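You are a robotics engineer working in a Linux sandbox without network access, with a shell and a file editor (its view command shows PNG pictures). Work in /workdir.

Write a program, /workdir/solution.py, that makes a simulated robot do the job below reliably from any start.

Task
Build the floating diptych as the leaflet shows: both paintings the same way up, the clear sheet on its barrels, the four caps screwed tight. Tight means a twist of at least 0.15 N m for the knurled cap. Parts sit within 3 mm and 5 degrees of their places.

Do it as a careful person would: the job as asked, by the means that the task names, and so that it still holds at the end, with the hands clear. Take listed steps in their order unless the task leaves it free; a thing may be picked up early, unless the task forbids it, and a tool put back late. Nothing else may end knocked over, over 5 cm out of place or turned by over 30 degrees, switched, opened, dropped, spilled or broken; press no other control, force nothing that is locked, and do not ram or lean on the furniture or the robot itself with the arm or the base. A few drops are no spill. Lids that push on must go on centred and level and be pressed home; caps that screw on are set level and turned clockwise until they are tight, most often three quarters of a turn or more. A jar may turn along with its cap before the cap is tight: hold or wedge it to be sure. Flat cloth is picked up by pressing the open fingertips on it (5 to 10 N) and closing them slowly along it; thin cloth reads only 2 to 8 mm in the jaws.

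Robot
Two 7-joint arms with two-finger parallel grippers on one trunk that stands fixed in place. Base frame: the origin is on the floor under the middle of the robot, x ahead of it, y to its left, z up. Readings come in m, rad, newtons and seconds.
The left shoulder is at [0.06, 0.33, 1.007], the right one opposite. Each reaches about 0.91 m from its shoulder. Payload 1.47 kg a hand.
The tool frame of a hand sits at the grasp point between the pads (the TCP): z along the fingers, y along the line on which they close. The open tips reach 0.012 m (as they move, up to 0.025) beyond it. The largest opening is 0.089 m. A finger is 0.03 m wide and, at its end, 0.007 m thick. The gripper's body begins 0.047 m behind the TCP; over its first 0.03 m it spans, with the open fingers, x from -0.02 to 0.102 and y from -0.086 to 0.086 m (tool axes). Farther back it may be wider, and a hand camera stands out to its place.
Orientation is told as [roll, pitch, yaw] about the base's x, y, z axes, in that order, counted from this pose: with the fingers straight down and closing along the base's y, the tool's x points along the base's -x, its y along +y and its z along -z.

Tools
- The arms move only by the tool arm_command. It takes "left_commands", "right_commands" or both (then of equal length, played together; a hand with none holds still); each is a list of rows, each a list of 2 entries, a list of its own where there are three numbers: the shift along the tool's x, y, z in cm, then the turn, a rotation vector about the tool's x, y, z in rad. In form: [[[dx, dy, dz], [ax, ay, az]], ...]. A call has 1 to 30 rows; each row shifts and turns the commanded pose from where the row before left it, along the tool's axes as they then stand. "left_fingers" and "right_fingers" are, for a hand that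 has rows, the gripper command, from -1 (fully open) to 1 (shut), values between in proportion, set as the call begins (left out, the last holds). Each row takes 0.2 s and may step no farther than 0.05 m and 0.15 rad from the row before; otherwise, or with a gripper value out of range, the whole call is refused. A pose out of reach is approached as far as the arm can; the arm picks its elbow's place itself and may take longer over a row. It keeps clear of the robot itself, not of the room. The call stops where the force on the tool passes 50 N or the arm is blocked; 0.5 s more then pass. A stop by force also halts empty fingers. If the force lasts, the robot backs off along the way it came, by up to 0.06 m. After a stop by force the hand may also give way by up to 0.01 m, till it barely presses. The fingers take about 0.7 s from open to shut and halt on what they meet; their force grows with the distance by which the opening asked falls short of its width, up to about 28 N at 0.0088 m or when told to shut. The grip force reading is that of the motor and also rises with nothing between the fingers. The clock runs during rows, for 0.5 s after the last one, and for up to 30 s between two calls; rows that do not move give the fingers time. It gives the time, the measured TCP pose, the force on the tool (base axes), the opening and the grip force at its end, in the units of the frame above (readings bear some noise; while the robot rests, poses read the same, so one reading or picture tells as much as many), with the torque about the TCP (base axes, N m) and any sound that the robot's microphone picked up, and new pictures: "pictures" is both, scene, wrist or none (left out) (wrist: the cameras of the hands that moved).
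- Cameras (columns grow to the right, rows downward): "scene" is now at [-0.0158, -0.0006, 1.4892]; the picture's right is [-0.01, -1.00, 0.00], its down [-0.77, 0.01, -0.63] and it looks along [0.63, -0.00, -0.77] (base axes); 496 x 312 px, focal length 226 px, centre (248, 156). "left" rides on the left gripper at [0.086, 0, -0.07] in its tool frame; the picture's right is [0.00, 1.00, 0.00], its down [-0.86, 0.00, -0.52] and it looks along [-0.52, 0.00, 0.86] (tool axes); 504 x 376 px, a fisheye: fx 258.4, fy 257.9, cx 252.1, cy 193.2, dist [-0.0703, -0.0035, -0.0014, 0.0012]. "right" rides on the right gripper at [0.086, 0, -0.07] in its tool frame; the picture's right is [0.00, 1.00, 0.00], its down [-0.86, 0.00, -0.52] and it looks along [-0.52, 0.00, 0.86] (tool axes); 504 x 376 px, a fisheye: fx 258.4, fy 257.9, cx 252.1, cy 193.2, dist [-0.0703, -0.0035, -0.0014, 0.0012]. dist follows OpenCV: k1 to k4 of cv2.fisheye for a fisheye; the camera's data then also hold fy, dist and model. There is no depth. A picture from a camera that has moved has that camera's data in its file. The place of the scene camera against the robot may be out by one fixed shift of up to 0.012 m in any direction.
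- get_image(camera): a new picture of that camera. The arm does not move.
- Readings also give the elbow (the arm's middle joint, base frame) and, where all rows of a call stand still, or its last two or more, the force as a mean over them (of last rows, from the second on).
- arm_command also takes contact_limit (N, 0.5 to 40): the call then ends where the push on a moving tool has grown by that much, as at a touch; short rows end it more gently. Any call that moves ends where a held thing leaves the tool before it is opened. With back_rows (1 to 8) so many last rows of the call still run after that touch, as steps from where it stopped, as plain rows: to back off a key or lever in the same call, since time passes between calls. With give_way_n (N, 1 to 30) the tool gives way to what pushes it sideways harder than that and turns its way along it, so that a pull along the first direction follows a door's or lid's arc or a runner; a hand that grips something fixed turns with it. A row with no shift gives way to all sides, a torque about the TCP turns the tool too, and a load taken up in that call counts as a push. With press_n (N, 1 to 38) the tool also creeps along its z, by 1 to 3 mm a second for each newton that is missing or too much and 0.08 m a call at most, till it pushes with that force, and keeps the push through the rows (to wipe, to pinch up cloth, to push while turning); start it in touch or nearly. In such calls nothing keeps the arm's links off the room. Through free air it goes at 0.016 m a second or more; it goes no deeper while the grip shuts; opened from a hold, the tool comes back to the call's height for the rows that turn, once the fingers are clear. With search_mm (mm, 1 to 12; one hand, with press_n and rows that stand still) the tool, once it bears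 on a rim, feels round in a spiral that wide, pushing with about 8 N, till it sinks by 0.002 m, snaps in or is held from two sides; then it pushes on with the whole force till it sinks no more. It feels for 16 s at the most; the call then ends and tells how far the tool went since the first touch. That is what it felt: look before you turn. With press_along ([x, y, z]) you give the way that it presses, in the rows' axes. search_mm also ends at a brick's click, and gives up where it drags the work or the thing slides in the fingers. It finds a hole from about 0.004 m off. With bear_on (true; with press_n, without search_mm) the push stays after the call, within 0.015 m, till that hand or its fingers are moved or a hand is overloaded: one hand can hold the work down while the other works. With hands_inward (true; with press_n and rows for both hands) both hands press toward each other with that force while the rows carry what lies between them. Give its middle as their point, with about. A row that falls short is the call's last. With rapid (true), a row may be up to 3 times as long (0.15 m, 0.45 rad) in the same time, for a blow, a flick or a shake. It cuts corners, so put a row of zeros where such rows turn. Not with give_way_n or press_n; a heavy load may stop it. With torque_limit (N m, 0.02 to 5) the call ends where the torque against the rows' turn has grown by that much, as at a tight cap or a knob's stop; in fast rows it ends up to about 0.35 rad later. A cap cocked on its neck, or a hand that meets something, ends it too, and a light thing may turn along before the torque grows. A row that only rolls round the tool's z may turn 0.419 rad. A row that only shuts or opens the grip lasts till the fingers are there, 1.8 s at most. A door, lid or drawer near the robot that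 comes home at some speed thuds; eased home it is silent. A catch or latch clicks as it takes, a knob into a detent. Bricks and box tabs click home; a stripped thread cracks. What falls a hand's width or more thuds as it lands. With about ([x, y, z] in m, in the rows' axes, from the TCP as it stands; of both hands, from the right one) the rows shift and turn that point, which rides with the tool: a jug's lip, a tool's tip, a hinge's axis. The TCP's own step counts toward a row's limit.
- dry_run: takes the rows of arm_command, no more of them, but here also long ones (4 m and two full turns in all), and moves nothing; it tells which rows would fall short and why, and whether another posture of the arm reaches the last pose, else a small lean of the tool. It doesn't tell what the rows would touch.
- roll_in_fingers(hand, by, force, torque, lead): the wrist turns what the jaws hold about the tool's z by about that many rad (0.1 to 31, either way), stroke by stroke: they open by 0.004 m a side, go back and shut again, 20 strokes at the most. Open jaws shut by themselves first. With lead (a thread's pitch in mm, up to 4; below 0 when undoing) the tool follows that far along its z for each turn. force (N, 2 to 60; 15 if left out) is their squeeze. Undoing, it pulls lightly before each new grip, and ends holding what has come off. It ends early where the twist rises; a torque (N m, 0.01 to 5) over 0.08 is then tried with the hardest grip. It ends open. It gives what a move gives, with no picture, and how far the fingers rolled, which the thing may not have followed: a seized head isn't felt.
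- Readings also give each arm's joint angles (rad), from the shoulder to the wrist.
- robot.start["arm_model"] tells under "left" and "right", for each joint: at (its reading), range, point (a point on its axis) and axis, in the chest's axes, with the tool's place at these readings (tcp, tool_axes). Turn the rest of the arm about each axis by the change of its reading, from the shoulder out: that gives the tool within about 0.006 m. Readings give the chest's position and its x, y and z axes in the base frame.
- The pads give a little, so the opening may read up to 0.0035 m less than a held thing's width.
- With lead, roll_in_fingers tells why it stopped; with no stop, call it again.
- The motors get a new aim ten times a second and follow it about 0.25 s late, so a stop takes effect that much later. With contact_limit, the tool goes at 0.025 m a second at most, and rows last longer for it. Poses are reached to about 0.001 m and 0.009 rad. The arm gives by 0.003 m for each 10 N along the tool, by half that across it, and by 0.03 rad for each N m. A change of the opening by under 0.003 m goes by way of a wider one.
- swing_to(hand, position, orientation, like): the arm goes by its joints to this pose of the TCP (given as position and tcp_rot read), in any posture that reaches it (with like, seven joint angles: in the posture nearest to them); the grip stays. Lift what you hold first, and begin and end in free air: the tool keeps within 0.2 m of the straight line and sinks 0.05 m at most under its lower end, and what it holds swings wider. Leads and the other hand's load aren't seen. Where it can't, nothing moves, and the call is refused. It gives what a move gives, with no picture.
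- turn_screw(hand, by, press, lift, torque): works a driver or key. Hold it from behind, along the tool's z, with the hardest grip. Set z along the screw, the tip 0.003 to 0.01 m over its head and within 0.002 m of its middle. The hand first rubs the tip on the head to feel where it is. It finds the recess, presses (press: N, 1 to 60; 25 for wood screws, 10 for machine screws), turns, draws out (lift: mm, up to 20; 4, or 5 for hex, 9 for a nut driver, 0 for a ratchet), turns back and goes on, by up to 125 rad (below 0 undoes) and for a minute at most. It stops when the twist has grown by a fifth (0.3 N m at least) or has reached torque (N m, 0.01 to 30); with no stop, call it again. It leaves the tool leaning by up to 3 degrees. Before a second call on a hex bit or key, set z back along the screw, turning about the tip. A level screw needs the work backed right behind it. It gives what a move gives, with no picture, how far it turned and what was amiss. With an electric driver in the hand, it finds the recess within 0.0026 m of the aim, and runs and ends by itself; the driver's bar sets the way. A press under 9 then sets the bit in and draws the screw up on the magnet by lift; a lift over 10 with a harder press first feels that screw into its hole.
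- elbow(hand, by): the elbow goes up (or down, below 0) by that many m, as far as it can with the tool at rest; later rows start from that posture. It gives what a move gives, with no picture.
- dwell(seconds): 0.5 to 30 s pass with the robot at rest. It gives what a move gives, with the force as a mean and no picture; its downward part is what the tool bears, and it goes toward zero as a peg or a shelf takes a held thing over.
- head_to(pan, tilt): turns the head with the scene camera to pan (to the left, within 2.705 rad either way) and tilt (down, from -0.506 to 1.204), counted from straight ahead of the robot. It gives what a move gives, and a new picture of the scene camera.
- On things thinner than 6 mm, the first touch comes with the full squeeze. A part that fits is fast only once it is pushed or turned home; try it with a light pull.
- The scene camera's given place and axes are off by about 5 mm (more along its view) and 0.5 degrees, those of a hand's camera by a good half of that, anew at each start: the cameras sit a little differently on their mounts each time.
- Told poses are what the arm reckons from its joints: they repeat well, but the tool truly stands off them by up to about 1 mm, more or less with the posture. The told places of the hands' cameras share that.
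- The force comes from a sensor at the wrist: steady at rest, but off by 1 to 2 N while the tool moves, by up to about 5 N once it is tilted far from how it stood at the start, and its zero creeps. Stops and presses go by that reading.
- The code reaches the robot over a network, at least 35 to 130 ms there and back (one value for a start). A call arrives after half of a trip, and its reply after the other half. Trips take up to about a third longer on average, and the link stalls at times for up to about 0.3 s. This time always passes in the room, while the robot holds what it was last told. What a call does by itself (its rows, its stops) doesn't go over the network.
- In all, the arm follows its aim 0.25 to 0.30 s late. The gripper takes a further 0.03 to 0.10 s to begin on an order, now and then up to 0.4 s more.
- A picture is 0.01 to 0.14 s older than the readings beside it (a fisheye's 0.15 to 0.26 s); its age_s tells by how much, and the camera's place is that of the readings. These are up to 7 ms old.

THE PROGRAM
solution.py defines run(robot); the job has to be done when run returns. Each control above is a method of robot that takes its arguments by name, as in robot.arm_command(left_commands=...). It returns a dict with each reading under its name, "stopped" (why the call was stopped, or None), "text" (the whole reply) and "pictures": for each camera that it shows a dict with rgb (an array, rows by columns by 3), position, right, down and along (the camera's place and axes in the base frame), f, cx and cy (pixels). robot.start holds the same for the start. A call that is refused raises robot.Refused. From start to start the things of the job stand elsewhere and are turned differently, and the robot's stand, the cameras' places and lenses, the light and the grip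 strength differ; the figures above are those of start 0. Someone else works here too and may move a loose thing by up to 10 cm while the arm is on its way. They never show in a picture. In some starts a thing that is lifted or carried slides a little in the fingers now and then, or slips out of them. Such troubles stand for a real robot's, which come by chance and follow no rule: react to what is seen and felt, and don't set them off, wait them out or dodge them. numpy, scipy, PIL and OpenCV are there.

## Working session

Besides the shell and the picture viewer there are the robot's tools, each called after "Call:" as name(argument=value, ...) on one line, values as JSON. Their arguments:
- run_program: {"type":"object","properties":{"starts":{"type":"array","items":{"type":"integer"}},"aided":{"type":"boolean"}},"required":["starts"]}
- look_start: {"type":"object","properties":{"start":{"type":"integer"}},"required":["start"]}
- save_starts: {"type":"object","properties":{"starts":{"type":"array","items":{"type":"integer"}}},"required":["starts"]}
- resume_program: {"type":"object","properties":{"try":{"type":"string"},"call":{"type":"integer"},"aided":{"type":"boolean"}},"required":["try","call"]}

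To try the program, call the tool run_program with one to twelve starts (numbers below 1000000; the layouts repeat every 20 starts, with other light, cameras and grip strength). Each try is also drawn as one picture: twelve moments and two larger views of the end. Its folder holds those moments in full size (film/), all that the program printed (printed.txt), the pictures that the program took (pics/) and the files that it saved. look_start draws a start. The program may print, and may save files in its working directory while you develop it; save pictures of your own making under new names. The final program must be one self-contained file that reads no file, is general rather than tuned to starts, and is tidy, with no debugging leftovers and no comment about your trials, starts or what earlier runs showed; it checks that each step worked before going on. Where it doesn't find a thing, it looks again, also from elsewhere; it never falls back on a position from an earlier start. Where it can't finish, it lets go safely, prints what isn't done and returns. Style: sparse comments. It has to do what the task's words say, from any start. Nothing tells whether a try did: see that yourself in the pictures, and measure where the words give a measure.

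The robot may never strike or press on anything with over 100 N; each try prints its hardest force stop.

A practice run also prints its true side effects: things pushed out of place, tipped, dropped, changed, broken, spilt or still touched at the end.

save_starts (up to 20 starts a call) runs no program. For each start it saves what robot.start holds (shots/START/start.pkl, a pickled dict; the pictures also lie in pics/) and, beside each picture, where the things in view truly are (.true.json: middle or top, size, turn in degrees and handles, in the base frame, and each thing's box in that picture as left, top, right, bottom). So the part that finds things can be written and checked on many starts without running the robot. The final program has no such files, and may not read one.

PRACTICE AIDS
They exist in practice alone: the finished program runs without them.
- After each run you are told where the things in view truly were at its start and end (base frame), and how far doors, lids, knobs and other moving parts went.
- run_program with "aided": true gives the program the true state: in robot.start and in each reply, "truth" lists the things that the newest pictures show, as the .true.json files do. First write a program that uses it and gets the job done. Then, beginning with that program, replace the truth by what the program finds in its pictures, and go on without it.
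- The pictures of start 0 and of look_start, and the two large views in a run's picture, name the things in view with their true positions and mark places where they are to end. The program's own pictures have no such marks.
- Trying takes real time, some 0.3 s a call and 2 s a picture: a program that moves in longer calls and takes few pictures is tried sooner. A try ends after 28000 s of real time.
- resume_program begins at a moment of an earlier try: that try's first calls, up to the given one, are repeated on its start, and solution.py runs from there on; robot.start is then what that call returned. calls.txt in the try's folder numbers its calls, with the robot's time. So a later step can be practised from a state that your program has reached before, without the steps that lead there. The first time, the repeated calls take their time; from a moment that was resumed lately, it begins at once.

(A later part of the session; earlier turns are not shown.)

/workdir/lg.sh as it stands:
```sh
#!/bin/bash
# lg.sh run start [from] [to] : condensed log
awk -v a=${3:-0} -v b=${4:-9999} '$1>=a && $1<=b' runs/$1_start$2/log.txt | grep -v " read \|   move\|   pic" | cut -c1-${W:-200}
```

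```bash
cd /workdir && sed -n 300,600p src/60_job.py
```

```text
                continue
            cost += 0.03 * arm.posture(tool)[1] ** 2
            if cost >= least or not (arm.reaches(tool) and arm.reaches(tool.moved(EZ * CRUISE))):
                continue
            points = arm.points(tool, grip.opening, grip.width)
            if scene.headroom(points) < 0.002:
                continue
            leaflet = scene.from_leaflet(np.r_[points, points + EZ * CRUISE]).min()
            cost += crowding(scene.room(points, but=part)) + crowding(leaflet, 0.03) + 10 * (leaflet < 0)
            direct = part.is_ready()
            if direct and cost < least:
                offset = tool.inverse() @ part.pose
                key = (arm, *np.round(np.r_[offset.p, offset.R[:, 2 if part.kind.round else 0]], 3))
                if key not in seat_costs:
                    seat_costs[key] = self.seat_tool(Hold(arm, part, grip, offset), seat)[0]
                direct = seat_costs[key] < 3
                cost += min(seat_costs[key], 3)
            if cost < least:
                best, least = Plan(cost, arm, grip, tool, direct), cost
        return best

    def look_for(self, arm, part):
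        """Looks around the place where a part was last known, from other sides if it doesn't show."""
        scene, self.lost = self.scene, None
        scene.forget(part)
        spot = np.r_[part.pose.p[:2], scene.height(part.pose.p)]
        known = list(scene.sightings)
        for twist in (0.0, -1.5, 1.5):
            view = self.view_of(arm, spot, heading(spot - arm.shoulder) + twist * arm.sign, 0.12)
            scene.track_plaque(view)
            if part.kind is PAINTING:
                found = scene.tumbled_painting(view, part, 0.09)
                seen = Part(PAINTING, found.pose, part.name)
                if found.good(PAINTING.least_share, 50) and read_painting(view, seen) and seen.name == part.name:
                    return scene.note(seen)
            for on_plaque in (False, True):
                scene.spot(view, spot, 0.15, on_plaque)
            if any(new.name == part.name and new.score > 0.1 and all(apart(new.pose.p, old.pose.p) > 0.015 for old in known)
                   for new in scene.loose):
                return

    def slide_clear(self, part):
        """Slides a part that no grip gets at toward the open, with the shut fingertips resting on it."""
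        scene, kind = self.scene, part.kind
        body = part.pose.at(np.array(list(itertools.product(np.linspace(-1, 1, 5), repeat=3))) * kind.half)
        ways = [turn @ EX * 0.04 for turn in yaws(0, 8, PI / 8)]
        way = max(ways, key=lambda way: sum(min(0.03, scene.room(body + share * way, but=part)) for share in (0.3, 0.6, 1))
                  - 0.1 * apart(part.pose.p + way, scene.board.at([0, -0.2, 0])))
        top = part.pose.p + EZ * min(kind.extent(part.pose.R, EZ), kind.half[2] / math.cos(part.pose.tilt))
        arm = min(self.arms, key=lambda arm: apart(arm.shoulder, top))
        tools = [arm.posed(top + EZ * fingertip(0), 0 * EZ, twist) for twist in (0.0, 0.8, -0.8, 1.6, -1.6)]
        tool = max((arm.leaning(tool, top) for tool in tools), key=lambda tool: min(0.01, scene.room(arm.points(tool, 0.0), part)))
        self.use(arm).travel(tool.moved(EZ * 0.04), 0.0)
        self.lost = arm, part
        short = arm.lower(tool.moved(-EZ * 0.008), 0.04, force=3)
        log("slide", part.name, top, way, short)
        if 0.002 < short < 0.028:
            arm.move(arm.pose.moved(way), shift=0.003, press_n=3, press_along=(-EZ @ arm.pose.R).tolist())
        arm.let_go(0.0)

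    def choose(self, name, seat):
        """The part to take next, and how; looks for more if there is none that a hand can get at."""
        scene = self.scene
        for _ in range(7):
            if self.lost:
                self.look_for(*self.lost)
            parts = [part for part in scene.loose if part.name == name]
            options = [(part, plan) for part, plan in ((part, self.plan_pick(part, seat)) for part in parts) if plan]
            if options:
                return min(options, key=lambda o: o[1].cost + 3 * (not o[0].is_ready()) - 4 * min(o[0].rank(), 0.2))
            rough = [part for part in parts if part.score < 1]
            if rough:
                place = rough[0].pose.p
                arm = min(self.arms, key=lambda arm: apart(arm.shoulder, place))
                scene.examine(self.view_of(arm, place, heading(place - arm.shoulder), 0.08), rough[0])
            elif parts:
                self.slide_clear(parts[0])
            else:
                self.survey()
        raise Mishap(f"no {name} is to be seen that a hand can get at")

    def approach(self, name, seat):
        """Goes over a part and looks at it until the grip planned on it holds still."""
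        scene = self.scene
        part, plan = self.choose(name, seat)
        for _ in range(8):
            log("plan", part.name, kind_name(part.kind), part.pose.p, plan.arm.side, round(plan.cost, 2), plan.direct, "lean/twist", plan.arm.posture(plan.tool), round(plan.grip.opening, 3))
            before, arm = plan, self.use(plan.arm)
            arm.travel(arm.raised(plan.tool, plan.grip.width), plan.grip.opening)
            view = arm.look()
            measured = part.kind is PAINTING and part.score == 1
            seen = scene.examine(view, part) and part.name == name
            scene.spot(view, part.pose.p, 0.08 if seen else 0.13)
            if measured and part not in scene.sightings:
                self.lost = arm, part
            plan = self.plan_pick(part, seat, plan.tool) if seen else None
            if not plan:
                part, plan = self.choose(name, seat)
            elif plan.arm is arm and plan.grip.opening == before.grip.opening \
                    and apart(plan.tool.p, before.tool.p) < 0.015 and plan.tool.angle_to(before.tool) < 0.3:
                return part, plan
        raise Mishap(f"the {name} can't be made out")

    def pick(self, part, plan):
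        arm, grip = plan.arm, plan.grip
        self.lost = arm, part
        if arm.lower(plan.tool, 0.026, force=5) > 0.003:
            self.scene.refute(part)
            raise Mishap("the fingers met something on the way down")
        arm.set_fingers(grip.width - LIGHT_SQUEEZE)
        hold = Hold(arm, part, grip, plan.tool.inverse() @ part.pose)
        if not hold.is_firm():
            arm.let_go(grip.opening)
            self.scene.refute(part)
            raise Mishap(f"the fingers missed the {part.name}")
        hold.set_pose(hold.pose.moved(EZ * (plan.tool.p[2] - arm.pose.p[2])))
        hold.offset.p[1] = 0.0
        self.hold, self.lost = hold, None
        if part.is_ready():
            self.measure_grip(arm.look())
        if arm.move(arm.raised(arm.pose), shift=0.015) or not hold.is_firm():
            raise Mishap(f"the {part.name} slipped out")

    def measure_grip(self, view):
        """Sees where between the fingers the part stands, before it is lifted."""
        hold, kind = self.hold, self.hold.part.kind
        starts = [hold.pose.moved(hold.axes[:, 0] * shift) for shift in (0.0, -0.004, 0.004, -0.008, 0.008)]
        spreads = [[0.002, 0.0004, 1e-5, 1e-5, 1e-5, 1e-5]]
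        if kind is PAINTING:
            spreads = [[0.002, 0.0004, 1e-5, 0.003, 0.003, 0.01], [0.002, 0.0004, 0.002, 0.02, 0.04, 0.01]]
        for spread in spreads:
            found = max((fit([view], kind.outline, start, spread, (4, 3, 2), hold.axes) for start in starts), key=Fit.support)
            log("grip rest", (found.pose.p - hold.pose.p) @ hold.axes * 1000, round(found.share, 2), found.count, hold.arm.width)
            if found.good(0.88):
                break
        if not found.good(0.75 if kind is PAINTING else 0.5, 9):
            raise Mishap(f"the {hold.part.name} can't be made out in the fingers")
        hold.set_pose(found.pose)

    def measure_slide(self, view):
        """Sees whether the part has slid down or turned in the fingers; gives by how much."""
        hold, kind = self.hold, self.hold.part.kind
        if not hold.is_firm():
            raise Mishap(f"the {hold.part.name} is no longer held as it was")
        before = hold.pose
        kept = fit([view], kind.outline, before, [0.0004, 0.0003, 0.0002, 0.002, 0.002, 0.005], (3, 2), hold.axes)
        spread = [0.0004, 0.0003, 0.002, 0.002, 0.01, 0.005] if kind is CAP else [0.002, 0.0004, 0.002, 0.005, 0.1, 0.01]
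        slid = max((fit([view], kind.outline, before.moved(-EZ * drop), spread, (5, 3, 2, 2), hold.axes)
                    for drop in (0.002, 0.005, 0.008)), key=Fit.support)
        log("grip air", (kept.pose.p - before.p) @ hold.axes * 1000, round(kept.share, 2), kept.count, "|", (slid.pose.p - before.p) @ hold.axes * 1000, rotvec(slid.pose.R @ before.R.T) @ hold.axes, round(slid.share, 2), slid.count)
        if slid.good(0.55, 9) and slid.share > kept.share + 0.2:
            log("SLID")
            hold.set_pose(slid.pose)
        return max(norm(hold.pose.p - before.p), 0.03 * hold.pose.angle_to(before))

    def free_spot(self):
        """The tool pose that sets the held part down in the clear, where it is easy to take again."""
        scene, hold = self.scene, self.hold
        arm, part, kind, upend = hold.arm, hold.part, hold.part.kind, hold.grip.upends
        pitch = min(hold.grip.pitch + 1.4, 1.2) if upend else hold.grip.pitch
        twists = np.array([-1.6, -1.2, -2.0]) * arm.sign if upend else (0.0, 1.0, -1.0, 1.7, -1.7)
        options = []
        for x, y, twist in itertools.product(np.arange(-0.12, 0.3, 0.03), np.arange(-0.56, 0.15, 0.035), twists):
            spot = scene.board.at([x, y, 0])
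            floors = {scene.height(spot + nudge) for nudge in corners(kind.half.max() + 0.02)}
            if len(floors) > 1 or max(floors) > scene.board.p[2] + 0.001:
                continue
            outward = heading(spot - arm.shoulder)
            pose = Pose(spot, tool_axes(outward + twist, pitch) @ hold.offset.R)
            pose = pose.levelled() if kind is PAINTING else pose
            pose.p[2] = max(floors) + kind.extent(pose.R, EZ)
            askew = max(0.0, abs(wrap(pose.yaw - outward)) - 1.8) * (kind is PAINTING)
            cramped = max(0.0, (0.44 if upend else 0.38) - apart(spot, arm.shoulder)) + 0.3 * max(0.0, -0.06 - x)
            cost = 3 * apart(spot, scene.plaque.p) + 0.1 * abs(twist - twists[0]) + 2 * askew + 12 * cramped
            options.append((cost, pose))
        best, least = None, math.inf
        for cost, pose in sorted(options, key=lambda option: option[0]):
            tool = hold.tool_for(pose)
            if cost < least and arm.reaches(tool) and arm.reaches(tool.moved(EZ * CRUISE)):
                points = arm.points(tool, hold.grip.opening)
                gap = min(scene.room(pose.at(corners(kind.half)), but=part) - 0.02, scene.room(points, but=part))
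                if gap > 0.005 and cost + crowding(gap, 0.025) < least and scene.headroom(points) > -0.003:
                    best, least = tool, cost + crowding(gap, 0.025)
        if best is None:
            raise Mishap("there is no free spot on the table")
        log("aside", part.name, (best @ hold.offset).p, upend, round(least, 2), arm.posture(best))
        return best

    def put_aside(self):
        """Sets the held part down on a free spot, upended if it was taken for that."""
        hold, tool = self.hold, self.free_spot()
        arm, part = hold.arm, hold.part
        arm.travel(tool)
        for force in (3, 6):
            if arm.lower(tool.moved(-EZ * 0.008), 0.03, force) < 0.012:
                break
        pose, yaw = hold.pose, hold.pose.yaw
        if hold.grip.upends:
            part.kind, yaw = UPENDED[part.kind], heading(-pose.R[:, 2])
        part.pose = Pose.flat([*pose.p[:2], self.scene.height(pose.p) + part.kind.half[2]], yaw)
        self.hold = None
        arm.let_go(hold.grip.opening)

    # -------- building in

    def hover(self, seat):
        """Brings the held part over its seat and measures both from there; gives the tool pose that seats it."""
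        hold, scene, kind, refound = self.hold, self.scene, self.hold.part.kind, False
        for _ in range(4):
            tool = self.seat_tool(hold, seat)[1]
            if tool is None:
                raise Mishap("the seat is out of reach with this grip")
            hold.arm.travel(tool.moved(EZ * HOVER))
            view = hold.arm.look()
            slid = self.measure_slide(view)
            moved = scene.track_plaque(view, hold.arm.load_hulls())
            if moved is None and not refound:
                self.refind_plaque(hold.arm)
                refound = True
            elif max(moved or 0.0, slid) < 0.004:
                target = scene.plaque @ seat
                if kind.round:
                    target = Pose(target.p + self.sight_stud(view, target.p), hold.pose.levelled().R)
                return hold.tool_for(target)
        raise Mishap("the seat keeps shifting")

    def sight_stud(self, view, point):
        """How far the stud stands from this point, as the stud itself or the barrel around it shows."""
        scene = self.scene
        outline, height, trust = (barrel_rim, BARREL_H, 0.9) if scene.sheet_on else (stud_outline, STUD_HEIGHT, 0.6)
        guess = Pose.flat([*point[:2], scene.plaque.p[2] + height / 2])
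        found = fit([view.without(self.hold.arm.load_hulls())], outline, guess, level_spread(0.0015, 1e-5, 1e-5), (4, 3, 2))
        log("stud", (found.pose.p - guess.p) * 1000, round(found.share, 2), found.count)
        return (found.pose.p - guess.p) * trust * found.good(0.6, 14)

    def insert(self, seat):
        """Lowers the held part into its pocket or onto its stud."""
        arm, part = self.hold.arm, self.hold.part
        tool = self.hover(seat)
        arm.set_fingers(part.kind.width - SQUEEZE)
        if part.kind is CAP:
            # Off centre, the cap tells how high it stands on the stud's tip.
            rim = arm.lower(tool.moved(tool.R[:, 1] * 0.0035 - EZ * 0.003), 0.018) - 0.003
            through = rim - 0.0018
            log("stud tip", rim * 1000)
        else:
            rim, through = (STUD_HEIGHT, STUD_HEIGHT - 0.006) if part.kind is BARREL else (2 * POCKET[2], 0.0018)
            arm.move(tool.moved(EZ * (rim + 0.005)), shift=0.02, contact_limit=4)
        if not feel_for_hole({arm: tool}, rim, through):
            arm.move(arm.raised(arm.pose))
            raise Mishap(f"the {part.name} won't go in")
        short = arm.pose.p[2] - tool.p[2]
        if part.kind is BARREL and short > 0.003:
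            arm.move(arm.pose.moved(-EZ * short), shift=0.005, contact_limit=8, give_way_n=2)
        part.pose = self.scene.plaque @ seat
        self.hold = None
        arm.let_go(part.kind.width + 0.008)

    def is_seated(self, arm, kind, seat):
        """Looks from where the hand is and, in doubt, once more from another side."""
        scene = self.scene
        spread = [0.003, 0.003, 0.001, 0.05, 0.05, 0.05] if kind is PAINTING else level_spread(0.003, 1e-5, 1e-5)
        for again in (False, True):
            point = scene.plaque.at(seat.p)
            view = self.view_of(arm, point, heading(point - arm.shoulder) - arm.sign * 0.9, 0.08) if again else arm.look()
            if scene.track_plaque(view) is None and not again:
                self.refind_plaque(arm)
                continue
            place = scene.plaque @ seat
            found = fit([view], barrel_rim if kind is BARREL else kind.outline, place, spread, (5, 3, 2))
            log("seated?", kind.name, (found.pose.p - place.p) * 1000, rotvec(found.pose.R @ place.R.T) * 57.3, round(found.share, 2), found.count)
            if found.good(0.5, 12) and found.pose.angle_to(place) < 0.035 \
                    and apart(found.pose.p, place.p) < (0.0025 if kind is PAINTING else 0.004):
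                return True
        return False

    def install(self, name, seat):
        for _ in range(6):
            part, plan = self.approach(name, seat)
            self.pick(part, plan)
            if plan.direct:
                break
            self.put_aside()
        else:
            raise Mishap(f"the {name} can't be brought into a good grip")
        self.insert(seat)
        if not self.is_seated(plan.arm, part.kind, seat):
            self.lost = plan.arm, part
            raise Mishap(f"the {name} is not on its seat")
        self.scene.forget(part)
        self.scene.seats.append(Part(part.kind, seat, name))
```

```bash
cd /workdir && cat src/70_sheet.py; cat x2.py; cat src/debug.py; cat build.py
```

```text
    # -------- the sheet

    def notch(self, arm, sheet, back=0.0):
        """The tool pose whose slanted fingers cradle the sheet's short edge on that arm's side."""
        z, upper = unit(np.array([0, -arm.sign, -1.0])), unit(np.array([0, -arm.sign, 1.0]))
        p = EY * arm.sign * (SHEET[1] - BITE) + EZ * SHEET[2] - z * (fingertip(NOTCH) + back) - upper * NOTCH / 2
        return sheet @ Pose(p, np.stack([EX, np.cross(z, EX), z], 1))

    def carry_sheet(self, way, turn=0.0, **options):
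        """Shifts both hands, and turns them about the point between them."""
        middle, turn = self.between_hands().p, rot(EZ * turn)
        goals = {arm: Pose(middle + way + turn @ (arm.pose.p - middle), turn @ arm.pose.R) for arm in self.arms}
        for _ in range(4):
            stopped = move(goals, **options)
            if not self.holds_sheet():
                raise Mishap("the sheet slipped out")
            if not stopped or TOUCHED in stopped:
                return
        raise Mishap(stopped)

    def holds_sheet(self):
        return max(arm.width for arm in self.arms) > NOTCH - SQUEEZE + 0.0012

    def between_hands(self):
        left, right = self.left.pose.p, self.right.pose.p
        return Pose.flat((left + right) / 2, heading(left - right) - PI / 2)

    def see_sheet(self, guess):
        views = [arm.look() for arm in self.arms]
        found = fit(views, sheet_outline, guess, [0.004, 0.004, 0.0005, 0.003, 0.02, 0.03], (10, 6, 3, 2))
        log("see_sheet", (found.pose.p - guess.p) * 1000, rotvec(found.pose.R @ guess.R.T) * 1000, round(found.share, 2), found.count, [((f.pose.p - found.pose.p) * 1000, round(f.share, 2)) for f in (fit([v], sheet_outline, found.pose, level_spread(0.003, 1e-5, 0.005), (3, 2)) for v in views)])
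        if not found.good(0.4, 40):
            raise Mishap("the sheet is not where it was expected")
        return views, found.pose

    def take_sheet(self):
        scene = self.scene
        self.find_sheet([scene.sheet])
        for arm in self.arms:
            arm.travel(self.notch(arm, scene.sheet, 0.05), NOTCH + 0.018)
        move({arm: self.notch(arm, scene.sheet, 0.045) for arm in self.arms}, rest=2)
        seen = self.see_sheet(scene.sheet)[1]
        if apart(seen.p, scene.sheet.p) > 0.004:
            raise Mishap("the sheet has been moved")
        move({arm: self.notch(arm, scene.sheet, 0.03) for arm in self.arms})
        if move({arm: self.notch(arm, scene.sheet) for arm in self.arms}, shift=0.005, contact_limit=5):
            move({arm: self.notch(arm, scene.sheet, 0.045) for arm in self.arms})
            raise Mishap("the fingers met something at the sheet")
        play({arm: [] for arm in self.arms}, NOTCH - SQUEEZE, rest=4)
        self.sheet_grip = self.between_hands().inverse() @ scene.sheet
        if not self.holds_sheet():
            raise Mishap("the fingers missed the sheet")

    def held_sheet(self):
        return self.between_hands() @ self.sheet_grip

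    def bring_sheet(self, place, **options):
        """Carries the sheet level over a place, then down or up to it."""
        sheet = self.held_sheet()
        self.carry_sheet((place.p - sheet.p) * [1, 1, 0], wrap(place.yaw - sheet.yaw), shift=0.025)
        self.carry_sheet(EZ * (place.p[2] - self.held_sheet().p[2]), shift=0.008, contact_limit=4, **options)

    def release_sheet(self):
        self.scene.sheet, self.sheet_grip = self.held_sheet(), None
        play({arm: [] for arm in self.arms}, NOTCH + 0.008, rest=4)
        move({arm: arm.pose @ Pose.flat([0, 0, -0.045]) for arm in self.arms}, shift=0.015)

    def return_sheet(self):
        """Lays a sheet that won't go on back where it was taken from."""
        place = self.scene.sheet
        try:
            self.carry_sheet(EZ * max(0.0, place.p[2] + 0.025 - self.held_sheet().p[2]), shift=0.015)
            self.bring_sheet(place.moved(-EZ * 0.003))
        except Mishap:
            pass
        self.release_sheet()

    def aim_sheet(self):
        """Gives the hands' poses that seat the sheet, measured where it leaves the plaque's far edge in view."""
        scene = self.scene
        for _ in range(4):
            lookout = Pose.flat([-0.015, 0, STUD_HEIGHT + SHEET[2] + 0.008])
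            self.bring_sheet(scene.plaque @ lookout, rest=2)
            views, sheet = self.see_sheet(self.held_sheet())
            self.sheet_grip = self.between_hands().inverse() @ sheet
            plaque = fit(views, plaque_outline, scene.plaque, level_spread(0.002, 0.001, 0.015), (6, 3, 2), blur=1e-3)
            log("sheet over plaque", (plaque.pose.p - scene.plaque.p) * 1000, round(plaque.pose.yaw, 4), round(plaque.share, 2), plaque.count, "off", (sheet.p - plaque.pose.at(lookout.p)) * 1000, round(sheet.yaw - plaque.pose.yaw, 4))
            if not plaque.good(0.4, 30):
                raise Mishap("the plaque is not under the sheet")
            scene.plaque = Pose(np.r_[plaque.pose.p[:2], scene.plaque.p[2]], plaque.pose.R)
            if max(apart(sheet.at(stud), scene.plaque.at(lookout.p + stud)) for stud in STUDS) < 0.0015:
                break
        way = scene.plaque.moved(EZ * SHEET_HEIGHT) @ Pose.flat(sheet.p, sheet.yaw).inverse()
        return {arm: way @ arm.pose for arm in self.arms}

    def lay_sheet(self):
        self.take_sheet()
        self.carry_sheet(EZ * 0.025, shift=0.015)
        rim = STUD_HEIGHT - BARREL_H
        for probes in (6, 12, 18):
            goals = self.aim_sheet()
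            move({arm: goal.moved(EZ * (rim + 0.008)) for arm, goal in goals.items()}, shift=0.008, rest=1)
            if feel_for_hole(goals, rim + 0.002, rim / 2, force=3, probes=probes):
                return self.release_sheet()
            self.carry_sheet(EZ * 0.008, shift=0.008)
        raise Mishap("the sheet won't go over the studs")

    def install_sheet(self):
        scene = self.scene
        self.lay_sheet()
        place = scene.plaque.moved(EZ * SHEET_HEIGHT)
        view = self.view_of(self.right, place.p, place.yaw, 0.11)
        found = fit([view], sheet_outline, place, [0.004, 0.004, 0.005, 0.05, 0.05, 0.03], (8, 5, 3, 2))
        log("sheet seated?", (found.pose.p - place.p) * 1000, rotvec(found.pose.R @ place.R.T) * 57.3, round(found.share, 2), found.count)
        if not (found.good(0.5, 40) and found.pose.p[2] < place.p[2] + 0.004 and found.pose.tilt < 0.035):
            raise Mishap("the sheet doesn't lie on the barrels")
        scene.sheet_on = True
        scene.track_plaque(view)

    # -------- the caps

    def over_cap(self, seat):
        """Brings a hand over the cap on this seat; gives the arm and the tool pose that grips the cap."""
        scene, height = self.scene, fingertip(CAP.width) + CAP.tip_height + 0.001 - CAP.half[2]
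        for again in (False, True):
            place = scene.plaque @ seat
            options = [(arm, arm.posed(place.p + EZ * height, 0 * EZ, twist))
                       for arm in (self.right, self.left) for twist in (0.0, -0.6, 0.6)]
            options = [(arm, tool) for arm, tool in options if arm.reaches(tool) and arm.reaches(tool.moved(EZ * 0.04))]
            if not options:
                raise Stuck("a cap is out of reach")
            arm, tool = options[0]
            self.use(arm).travel(tool.moved(EZ * 0.055), CAP.width + 0.017)
            view = arm.look()
            if scene.track_plaque(view) is None and not again:
                self.refind_plaque(arm)
                continue
            cap = fit([view], cap_outline, scene.plaque @ seat, level_spread(0.002, 1e-5, 1e-5), (4, 3, 2))
            log("cap", (cap.pose.p - (scene.plaque @ seat).p) * 1000, round(cap.share, 2), cap.count)
            if cap.good(0.35):
                return arm, Pose(np.r_[cap.pose.p[:2], tool.p[2]], tool.R)
        scene.seats.pop()
        self.lost = arm, Part(CAP, place, "cap")
        raise Mishap("the cap is off its stud")

    def tighten(self, seat):
        """Runs a cap down its thread to the full twist; short turns then show that it stays fast."""
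        arm, tool = self.over_cap(seat)
        if arm.lower(tool, 0.016, force=5) > 0.003:
            raise Mishap("the fingers met something at the cap")
        stops = 0
        for run_down in (15.0, 5.5, *[0.0] * 14):
            by, torque = (run_down, TIGHT) if run_down and not stops else (1.5, PROOF)
            reply = self.robot.roll_in_fingers(hand=arm.side, by=by, force=20, torque=torque, lead=THREAD_LEAD_MM)
            arm.read(reply)
            log("roll", arm.side, arm.pose.p, reply["clock"], log.extra(reply))
            stops += "torque asked" in reply["text"]
            if stops == 2:
                return arm.let_go(CAP.width + 0.017)
        raise Mishap("the cap turns without getting tight")

    def screw_on(self, seat):
        if self.scene.seats[-1].pose is not seat:
            self.install("cap", seat)
        self.tighten(seat)
        seat.p[2] -= THREAD_LENGTH

    def build(self):
        self.get_bearings()
        for name, y in POCKET_Y.items():
            seat = Pose.flat([0, y, CANVAS[2] - 2 * POCKET[2]])
            self.attempt(f"setting the {name} painting", self.install, name, seat, tries=8)
        for stud in STUDS:
            self.attempt("setting a barrel", self.install, "barrel", Pose.flat(stud + EZ * BARREL_H / 2), tries=8)
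        self.attempt("laying the sheet", self.install_sheet)
        for stud in STUDS:
            seat = Pose.flat(stud + EZ * (SHEET_HEIGHT + SHEET[2] + THREAD_LENGTH + CAP_H / 2))
            self.attempt("screwing a cap on", self.screw_on, seat, tries=10)

    def stand_clear(self):
        self.free_hands()
        for arm in self.arms:
            if self.scene.leaflet is not None:
                arm.travel(arm.home, FULL_OPENING)


def run(robot):
    job = Job(robot)
    try:
        job.build()
        print("The diptych is built.")
    except (Stuck, Mishap, robot.Refused) as trouble:
        print(f"Not finished, stopped at {trouble}.")
    try:
        job.stand_clear()
    except (Mishap, robot.Refused) as trouble:
        print(f"The hands could not be taken all the way back: {trouble}.")
    log.truth("end")


_travel = Arm.travel
_faults = {"n": 0, "rng": None}


def _faulty_travel(self, goal, opening=None):
    if _faults["rng"] is None:
        _faults["rng"] = np.random.default_rng(int(abs(self.pose.p.sum()) * 1e6))
    rng = _faults["rng"]
    if len(self.load) and _faults["n"] < 7 and rng.random() < 0.36 and apart(goal.p, self.pose.p) > 0.03:
        _faults["n"] += 1
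        path = self.route(self.raised(goal), (self.width,))
        part = path[:int(len(path) * rng.uniform(0, 1.05))]
        steps = [pose for a, b in zip([self.pose] + part, part) for pose in divide(functools.partial(a.toward, b), a, b, 0.04)]
        if steps:
            play({self: steps}, rest=1)
        before, width = self.pose, self.width
        big = width > 0.04
        for _ in range(20):
            angle = rng.uniform(0.0, 0.3) if big else rng.uniform(0.3, 1.0)
            tilted = self.raised(Pose(before.p, before.R @ rot(EY * angle * rng.choice([-1, 1]))))
            if self.reaches(tilted) and self.scene.from_leaflet(self.points(tilted)).min() > 0.03:
                self.move(tilted)
                break
        self.set_fingers(width + 0.012)
        self.set_fingers(width - 0.004)
        self.move(before)
        log("FAULT", _faults["n"], round(width, 3), round(angle, 2), (self.pose @ Pose.flat(self.load.mean(0))).p)
        raise Mishap("injected drop")
    return _travel(self, goal, opening)


Arm.travel = _faulty_travel


import pickle, re, time, traceback
np.set_printoptions(precision=4, suppress=True, linewidth=250)


class _Log:
    def __init__(self):
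        self.file, self.count, self.state, self.calls = None, 0, {}, 0

    def fmt(self, a):
        if isinstance(a, np.ndarray):
            return "[" + " ".join(("%.1f" if np.abs(a).max() > 1.3 else "%.4f") % x for x in a.ravel()) + "]"
        if isinstance(a, (list, tuple)):
            return "(" + " ".join(map(self.fmt, a)) + ")"
        return "%.4g" % a if isinstance(a, float) else str(a)

    def __call__(self, *a):
        self.file = self.file or open("log.txt", "w")
        print("%d" % self.calls, *map(self.fmt, a), file=self.file, flush=True)

    def picture(self, arm, reply):
        self.count += 1
        s = arm.scene
        state = {k: (getattr(s, k).p, getattr(s, k).R) for k in ("plaque", "board", "leaflet", "sheet") if getattr(s, k) is not None}
        pickle.dump((reply["pictures"][arm.side], {k: v for k, v in reply.items() if k != "pictures"}, arm.side, arm.mount, state, (arm.pose.p, arm.pose.R, arm.width)), open("p_%d.pkl" % self.count, "wb"))
        self("   pic", self.count, arm.side)

    def move(self, paths, first, options, reply):
        out = []
        for arm, path in paths.items():
            aim = path[min(first + ROWS, len(path) - 1)]
            out.append((arm.side[0], arm.pose.p, ((arm.pose.p - aim.p) * 1000).round(1).tolist(), round(arm.pose.angle_to(aim) * 1000), arm.force.round(1).tolist(), arm.width, "q", [round(x, 2) for x in reply[arm.side + "_joint angles"][:3]]))
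            if not reply["stopped"] and norm(arm.pose.p - aim.p) > 0.003:
                out.append((reply[arm.side + "_joint angles"], self.extra(reply)))
        self("   move", out, options or "", reply["clock"], (reply["stopped"] or "").replace("the force on the tool changed by as much as was asked", "TOUCH")[:70])

    def extra(self, reply):
        return [l[:260] for l in reply["text"].split("\n") if not re.match(r"(left_|right_|chest|head|clock|right joints allow|left joints allow)", l)]

    def truth(self, tag):
        self(tag, "cpu %.0f" % time.process_time())


log = _Log()


def kind_name(kind):
    return {PAINTING: "P", BARREL: "B", LYING: "L", CAP: "C", WHEEL: "W", FLIPPED: "F"}[kind]


_run = run


class _Counted:
    def __init__(self, robot):
        self._robot = robot

    def __getattr__(self, name):
        thing = getattr(self._robot, name)
        if name in ("start", "Refused"):
            return thing

        def call(**k):
            reply = thing(**k)
            log.calls += 1
            for line in reply["text"].split("\n"):
                if re.search("sound|heard|thud|click|crack", line):
                    log("SOUND", line[:200])
            return reply
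        return call


def run(robot):
    try:
        _run(_Counted(robot))
    except Exception:
        log("CRASH", traceback.format_exc())
        print("CRASH", traceback.format_exc()[-300:])
import glob,re,sys
src=''.join(open(f).read() for f in sorted(glob.glob('/workdir/src/[1-8]0_*.py')))
if 'final' in sys.argv:
    src=''.join(l for l in src.splitlines(True) if not re.match(r'\s*log[(.]',l))
else:
    src+=open('/workdir/src/debug.py').read()
compile(src,'solution.py','exec'); open('/workdir/solution.py','w').write(src); print(len(src.splitlines()),'lines')
```

```bash
cd /workdir && ls runs | tail -30; ls runs/023_start110; W=200 ./lg.sh 023 119 50 100 | cut -c1-220
```

```text
016_start1027
016_start1029
016_start1032
016_start1034
016_start1038
017_start1024
018_start1023
019_start100
019_start101
019_start102
019_start103
019_start104
019_start105
019_start106
019_start107
019_start108
019_start109
020_start103
021_start103
022_start103
023_start110
023_start111
023_start112
023_start113
023_start114
023_start115
023_start116
023_start117
023_start118
023_start119
calls.txt
film
film.png
log.txt
p_1.pkl
p_10.pkl
p_11.pkl
p_12.pkl
p_13.pkl
p_14.pkl
p_15.pkl
p_16.pkl
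p_17.pkl
p_18.pkl
p_19.pkl
p_2.pkl
p_20.pkl
p_21.pkl
p_22.pkl
p_23.pkl
p_24.pkl
p_25.pkl
p_26.pkl
p_27.pkl
p_28.pkl
p_29.pkl
p_3.pkl
p_30.pkl
p_31.pkl
p_32.pkl
p_33.pkl
p_34.pkl
p_35.pkl
p_36.pkl
p_37.pkl
p_38.pkl
p_39.pkl
p_4.pkl
p_40.pkl
p_41.pkl
p_42.pkl
p_43.pkl
p_44.pkl
p_45.pkl
p_46.pkl
p_47.pkl
p_48.pkl
p_49.pkl
p_5.pkl
p_50.pkl
p_51.pkl
p_52.pkl
p_53.pkl
p_54.pkl
p_55.pkl
p_56.pkl
p_57.pkl
p_58.pkl
p_59.pkl
p_6.pkl
p_60.pkl
p_61.pkl
p_62.pkl
p_63.pkl
p_64.pkl
p_65.pkl
p_66.pkl
p_67.pkl
p_68.pkl
p_69.pkl
p_7.pkl
p_70.pkl
p_71.pkl
p_72.pkl
p_73.pkl
p_74.pkl
p_75.pkl
p_76.pkl
p_77.pkl
p_78.pkl
p_79.pkl
p_8.pkl
p_80.pkl
p_81.pkl
p_82.pkl
p_83.pkl
p_84.pkl
p_85.pkl
p_86.pkl
p_87.pkl
p_88.pkl
p_89.pkl
p_9.pkl
pics
printed.txt
solution.py
60 board [0.5548 0.0202 0.7487] 0.001 0.79 leaflet [0.7733 0.0120 0.7397] 0.064 0.85 [-0.0018 -0.0025 0.0000]
60 survey ((sP [0.4225 -0.1108 0.7562] 0.44) (eP [0.6621 -0.1792 0.7562] 0.3) (bB [0.6883 -0.3422 0.7597] 0.46) (bB [0.4551 0.0165 0.7597] 0.42) (bB [0.6893 0.0316 0.7597] 0.4) (bL [0.4545 0.0380 0.75
60 plan summer P [0.4225 -0.1108 0.7562] right 0.97 True lean/twist ([0.0000 0.0000 -0.0000] -0.1383) 0.073
63 examine summer ((P 1.01 0 1 123) (P 1 0.01 1 123))
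63   is painting [0.4230 -0.1095 0.7562] -2.74 0
65 MISHAP setting the summer painting the fingers met something on the way down
66 == setting the summer painting
69 plaque [0.9626 0.6193 -0.0000] 0.0037 1 67
69 tumbled [0.4487 -0.1714 0.7551] 0.01 1 88
69 plan summer P [0.4487 -0.1714 0.7551] right 0.97 True lean/twist ([0.0005 -0.0063 0.0000] -0.02126) 0.073
72 examine summer ((P 1.03 0 1 123) (P 1 0.01 1 123))
72   is painting [0.4488 -0.1705 0.7562] -2.78 0
76 grip rest [0.0055 0.0948 -0.0002] 0.98 81 0.0559
79 grip air [0.2724 0.2987 0.0704] 0.93 79 | [0.3607 0.3107 -0.0067] [0.0019 -0.0029 -0.0012] 0.92 78
79 plaque [-1.6 -1.1 -0.0] -0.0012 0.88 84
82 probe [0.0000 0.0000] [-0.2182 0.3323 0.1031]
85 plaque [0.2311 0.2870 0.0020] 0.002 0.85 93
85 seated? painting [-0.4237 0.0974 -0.2032] [0.2195 0.3795 -0.3945] 1 123
85 == setting the evening painting
85 plan evening P [0.6621 -0.1792 0.7562] right 0.07 True lean/twist ([0.0000 -0.0000 0.0000] -0.8015) 0.073
89 examine evening ((P 1.02 0 1 123) (P 1 0 1 123))
89   is painting [0.6626 -0.1800 0.7562] -0.56 0
93 grip rest [1.8 0.1 -0.0] 0.95 78 0.0559
96 grip air [-0.0643 -0.2672 -0.2216] 1 84 | [-0.0445 -0.2787 -0.2662] [0.0005 0.0025 0.0013] 1 84
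96 plaque [0.9854 -0.1940 0.0025] 0.0027 0.73 70
99 probe [0.0000 0.0000] [-0.2056 0.1962 0.3002]
```

```bash
cd /workdir && W=200 ./lg.sh 023 113 240 300 | cut -c1-220; echo ======; W=200 ./lg.sh 023 117 208 240 | cut -c1-220
```

```text
240 plaque [0.0711 -0.1248 -0.0003] 0.0099 0.99 132
240 cap [0.6767 -0.9926 -0.0001] 0.78 31
243 roll right [0.5942 -0.0697 0.8230] 519.7 (fingers rolled: 14.992 strokes: 6)
244 roll right [0.5944 -0.0699 0.8231] 552 (fingers rolled: 3.91 strokes: 4 stopped: the twist at the wrist rose to the torque asked for)
245 roll right [0.5943 -0.0698 0.8232] 563.6 (fingers rolled: 0.017 strokes: 2 stopped: the twist at the wrist rose to the torque asked for)
247 == screwing a cap on
247 plan cap C [0.3440 -0.3407 0.7550] right 0.01 True lean/twist ([0.0000 -0.0000 0.0000] 0.2981) 0.042
249 examine cap ((C 0.97 0 0.78 31) (C 0.85 0.56 0.7 28) (W 0.31 0 0.28 11) (W 0.39 0 0.35 14) (W 0.37 0 0.33 13) (W 0.4 0 0.35 14) (W 0.49 0 0.45 18) (W 0.56 0 0.53 21) (W 0.62 0 0.6 24) (W 0.72 0 0.
249   is cap [0.3451 -0.3401 0.7550] 0.01 0
253 grip rest [0.4608 0.3282 0.0002] 0.96 22 0.0252
255 MISHAP screwing a cap on stopped in row 11 (right hand): the held thing left the tool; the commanded pose is now the measured one
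257 == screwing a cap on
259 plaque [1.2618 0.3222 -0.0000] 0.005 1 72
259 plan cap C [0.3857 -0.1897 0.7550] right 0.01 True lean/twist ([-0.0000 0.0000 0.0000] 0.1169) 0.042
261 examine cap ((C 0.97 0 0.78 31) (W 0.36 0 0.33 13) (W 0.34 0 0.3 12) (W 0.31 0 0.28 11) (W 0.4 0 0.35 14) (W 0.37 0 0.33 13) (W 0.59 0 0.55 22) (W 0.64 0 0.6 24) (W 0.68 0 0.65 26) (W 0.57 0 0.57 
261   is cap [0.3856 -0.1889 0.7550] 0 0
265 grip rest [-0.3789 0.5467 0.0001] 0.96 22 0.0252
268 grip air [0.1458 -0.0977 0.0502] 1 23 | [0.0487 -0.0932 0.1577] [0.0000 -0.0023 0.0000] 1 23
268 plaque [-0.0377 -1.1186 -0.0001] 0.0055 1 106
268 stud [0.2819 0.8721 -0.0000] 1 24
271 stud tip 3.8
272 probe [0.0000 0.0000] [0.3977 -0.3657 -0.4996]
275 plaque [-0.2833 0.3876 -0.0002] 0.005 0.97 92
275 seated? cap [0.5570 0.2719 -0.0001] [-0.0000 -0.0000 0.0000] 0.93 37
277 plaque [-0.0814 -0.5511 -0.0002] 0.0038 1 96
277 cap [0.1492 0.1262 -0.0001] 0.8 32
280 roll right [0.4743 0.1100 0.8219] 661.4 (fingers rolled: 14.992 strokes: 6)
281 roll right [0.4746 0.1098 0.8215] 694.5 (fingers rolled: 3.91 strokes: 4 stopped: the twist at the wrist rose to the torque asked for)
282 roll right [0.4751 0.1100 0.8220] 705.8 (fingers rolled: 0.017 strokes: 2 stopped: the twist at the wrist rose to the torque asked for)
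284 == screwing a cap on
284 plan cap C [0.8097 -0.3689 0.7460] right 0.23 True lean/twist ([-0.0815 -0.2887 0.0000] -0.2475) 0.042
286 examine cap ((C 0.91 0 0.72 29) (W 0.39 0 0.35 14) (W 0.37 0 0.33 13) (W 0.45 0 0.4 16) (W 0.45 0 0.4 16) (W 0.54 0 0.5 20) (W 0.52 0 0.47 19) (W 0.52 0 0.47 19) (W 0.44 0 0.4 16) (W 0.41 0 0.38 1
286   is cap [0.8091 -0.3684 0.7460] -0.12 0
290 grip rest [-0.6498 0.3586 -0.0000] 0.93 25 0.0252
293 grip air [0.0938 0.1791 -0.0285] 0.88 23 | [0.3239 0.1748 -0.5086] [-0.0000 -0.0006 0.0000] 0.88 23
293 plaque [-0.0095 0.1421 -0.0003] 0.0041 1 97
293 stud [-0.0229 -0.1901 0.0000] 1 21
296 stud tip 4.199
297 probe [0.0000 0.0000] [-0.1235 -0.3280 0.1992]
300 plaque [-0.2160 0.7026 -0.0006] 0.0043 1 81
300 seated? cap [-0.3080 -0.6497 -0.0001] [-0.0000 0.0000 -0.0000] 0.8 32
======
208 roll right [0.5955 0.1100 0.8226] 406 (fingers rolled: 4.154 strokes: 5 stopped: the twist at the wrist rose to the torque asked for)
209 roll right [0.5955 0.1100 0.8226] 417.4 (fingers rolled: 0.017 strokes: 2 stopped: the twist at the wrist rose to the torque asked for)
211 == screwing a cap on
211 plan cap C [0.6094 -0.3288 0.7560] right 0 True lean/twist ([-0.0000 -0.0000 0.0000] 0.2578) 0.042
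213 examine cap ((C 1 0 0.8 32) (W 0.43 0 0.38 15) (W 0.37 0 0.33 13) (W 0.42 0 0.38 15) (W 0.47 0 0.42 17) (W 0.55 0 0.5 20) (W 0.58 0 0.53 21) (W 0.54 0 0.5 20) (W 0.61 0 0.55 22) (W 0.61 0 0.55 22)
213   is cap [0.6021 -0.3442 0.7560] -0 0
213 plan cap C [0.6021 -0.3442 0.7560] right 0 True lean/twist ([-0.0000 -0.0000 0.0000] 0.2854) 0.042
215 examine cap ((C 1.02 0 0.82 33) (W 0.42 0 0.38 15) (W 0.36 0 0.33 13) (W 0.45 0 0.4 16) (W 0.42 0 0.38 15) (W 0.56 0 0.5 20) (W 0.66 0 0.62 25) (W 0.7 0 0.68 27) (W 0.59 0 0.6 24) (W 0.65 0 0.62 2
215   is cap [0.6021 -0.3444 0.7560] 0.02 0
220 MISHAP screwing a cap on the fingers missed the cap
220 == screwing a cap on
222 plaque [-3.0 2.8 0.0] 0.0082 0.94 72
222 plan cap C [0.6446 -0.3081 0.7560] right 0 True lean/twist ([0.0000 0.0000 -0.0000] -0.03128) 0.042
224 examine cap ((C 0.99 0 0.8 32) (W 0.37 0 0.33 13) (W 0.4 0 0.35 14) (W 0.45 0 0.4 16) (W 0.51 0 0.47 19) (W 0.58 0 0.55 22) (W 0.64 0 0.62 25) (W 0.67 0 0.68 27) (W 0.62 0 0.6 24) (W 0.6 0 0.57 23
224   is cap [0.6446 -0.3081 0.7560] 0 0
228 grip rest [1.1127 0.4386 0.0001] 0.92 22 0.0252
231 grip air [-0.0275 -0.0496 0.0108] 1 24 | [0.0064 -0.0446 -0.0344] [0.0000 -0.0011 0.0000] 1 24
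231 plaque [2.0 -1.6 0.0] 0.007 0.99 109
231 stud [-0.1000 -0.2227 0.0000] 0.92 22
234 stud tip 4.089
235 probe [0.0000 0.0000] [0.5398 -0.2918 -0.1113]
238 plaque [0.1277 0.1490 0.0004] 0.01 0.92 98
238 seated? cap [-0.5308 -1.1258 0.0000] [0.0000 0.0000 0.0000] 0.93 37
240 plaque [0.1156 0.0302 0.0003] 0.0096 1 129
240 cap [-0.3702 -0.7058 -0.0000] 0.85 34
```

View /workdir/runs/023_start113/film.png

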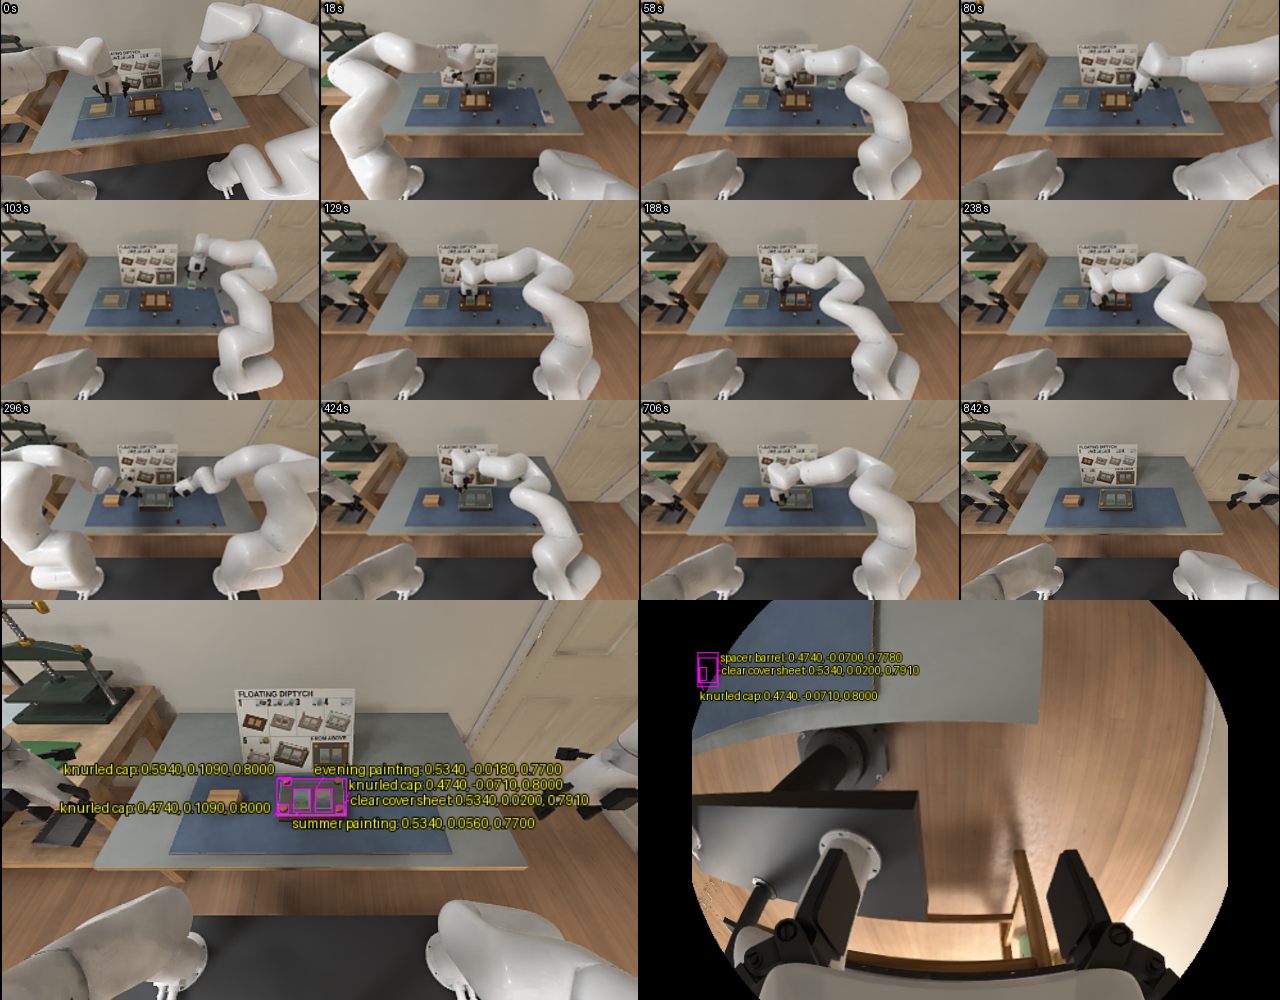

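```bash
cd /workdir && cat ed.py; python build.py final && awk 'length>120 {print FILENAME": "FNR": "length": "$0}' solution.py; python chk.py; head -20 runs/023_start113/calls.txt | cut -c1-200; grep -n "left the tool" runs/023_start113/calls.txt | cut -c1-200
```

```text
def sub(f,*pairs):
    f='/workdir/src/'+f
    s=open(f).read()
    for a,b in zip(pairs[::2],pairs[1::2]):
        assert s.count(a)==1,(f,s.count(a),a)
        s=s.replace(a,b)
    open(f,'w').write(s)
def between(f,a,b,new):
    f='/workdir/src/'+f
    s=open(f).read()
    assert s.count(a)==1,(f,s.count(a),a)
    i=s.index(a); j=s.index(b,i+1) if b else len(s)
    open(f,'w').write(s[:i]+new+s[j:])
1816 lines
solution.py: 688: 123:             solids += [solid(self.plaque @ Pose.flat(stud), np.array([0.003, 0.003, STUD_HEIGHT]), True) for stud in STUDS]
solution.py: 725: 121:                     rests.append(Pose(view.slide(seen.at(EZ * kind.face), z + kind.face) - axes[:, 2] * kind.face, axes))
solution.py: 738: 127:             for score, pose in search(view, kind.outline, centre, half, kind.step, kind.turns, 8, kind.least_score, kind.face):
solution.py: 784: 127:                     spread = [0.004, 0.004, 0.0012, 0.05, 0.05, 0.05] if kind is CAP else [0.004, 0.004, 0.002, 0.1, 0.1, 0.05]
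solution.py: 827: 121:         view = view.without([*hidden, *(part.hull() for part in self.loose + self.built() if part.kind is not PAINTING)])
solution.py: 883: 124:     count = max(len(divide(functools.partial(arm.pose.toward, goal), arm.pose, goal, shift)) for arm, goal in goals.items())
solution.py: 884: 128:     return play({arm: [arm.pose.toward(goal, (k + 1) / count) for k in range(count)] for arm, goal in goals.items()}, **options)
solution.py: 948: 130:         self.read(self.robot.swing_to(hand=self.side, position=self.home.p.tolist(), orientation=orientation.tolist(), like=like))
solution.py: 1210: 123:                 scene.leaflet = fit([view], leaflet_outline, leaflet[0][1], level_spread(0.01, 1e-5, 0.05), (4, 3, 2)).pose
solution.py: 1232: 136:                 found = search(views[0], empty_plaque_outline, scene.plaque.p, 0.13, 0.002, yaws(scene.plaque.yaw, 10, 0.04), least=0.3)
solution.py: 1240: 131:         rough = fit(views, plaque_skyline, scene.plaque, level_spread(0.01, 0.02, 0.05), (12, 8, 4, 2), mount=arm.mount, blur=1e-3)
solution.py: 1328: 128:                 best = min(best, (cost + 100 * max(0.0, 0.003 - gap) + 10 * (gap < -0.003), tool), key=lambda option: option[0])
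solution.py: 1379: 124:             if any(new.name == part.name and new.score > 0.1 and all(apart(new.pose.p, old.pose.p) > 0.015 for old in known)
solution.py: 1388: 123:         way = max(ways, key=lambda way: sum(min(0.03, scene.room(body + share * way, but=part)) for share in (0.3, 0.6, 1))
solution.py: 1393: 131:         tool = max((arm.leaning(tool, top) for tool in tools), key=lambda tool: min(0.01, scene.room(arm.points(tool, 0.0), part)))
solution.py: 1471: 126:             found = max((fit([view], kind.outline, start, spread, (4, 3, 2), hold.axes) for start in starts), key=Fit.support)
solution.py: 1485: 121:         spread = [0.0004, 0.0003, 0.002, 0.002, 0.01, 0.005] if kind is CAP else [0.002, 0.0004, 0.002, 0.005, 0.1, 0.01]
solution.py: 1567: 124:         found = fit([view.without(self.hold.arm.load_hulls())], outline, guess, level_spread(0.0015, 1e-5, 1e-5), (4, 3, 2))
solution.py: 1598: 122:             view = self.view_of(arm, point, heading(point - arm.shoulder) - arm.sign * 0.9, 0.08) if again else arm.look()
unused local tip in finger_blocks
unused local half in finger_blocks
unused local out in turned_outline
unused local run in turned_outline
unused local tint in lying_barrel_outline
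unused local ranked in loose
unused local back in leaflet_hull
unused local covers in note
unused local lean in tumbled_painting
unused local first in play
unused local count in move
unused local heights in lower
unused local goal in lower
unused local sink in route
unused local cost in grips
unused local width in grips
unused local tool in grips
unused local middle in carry_sheet
unused local way in aim_sheet
unused local height in over_cap
unused globals ['run']
long lines 19
1 3.2 s swing_to
2 6.2 s swing_to
3 7.3 s head_to
4 8.4 s swing_to
5 12.4 s arm_command
6 12.5 s get_image
7 13.4 s swing_to
8 17.2 s arm_command
9 17.3 s get_image
10 18.1 s swing_to
11 22.0 s arm_command
12 22.0 s get_image
13 22.9 s swing_to
14 26.7 s arm_command
15 26.8 s get_image
16 27.6 s swing_to
17 31.4 s arm_command
18 31.5 s get_image
19 33.5 s arm_command
20 34.7 s arm_command
```

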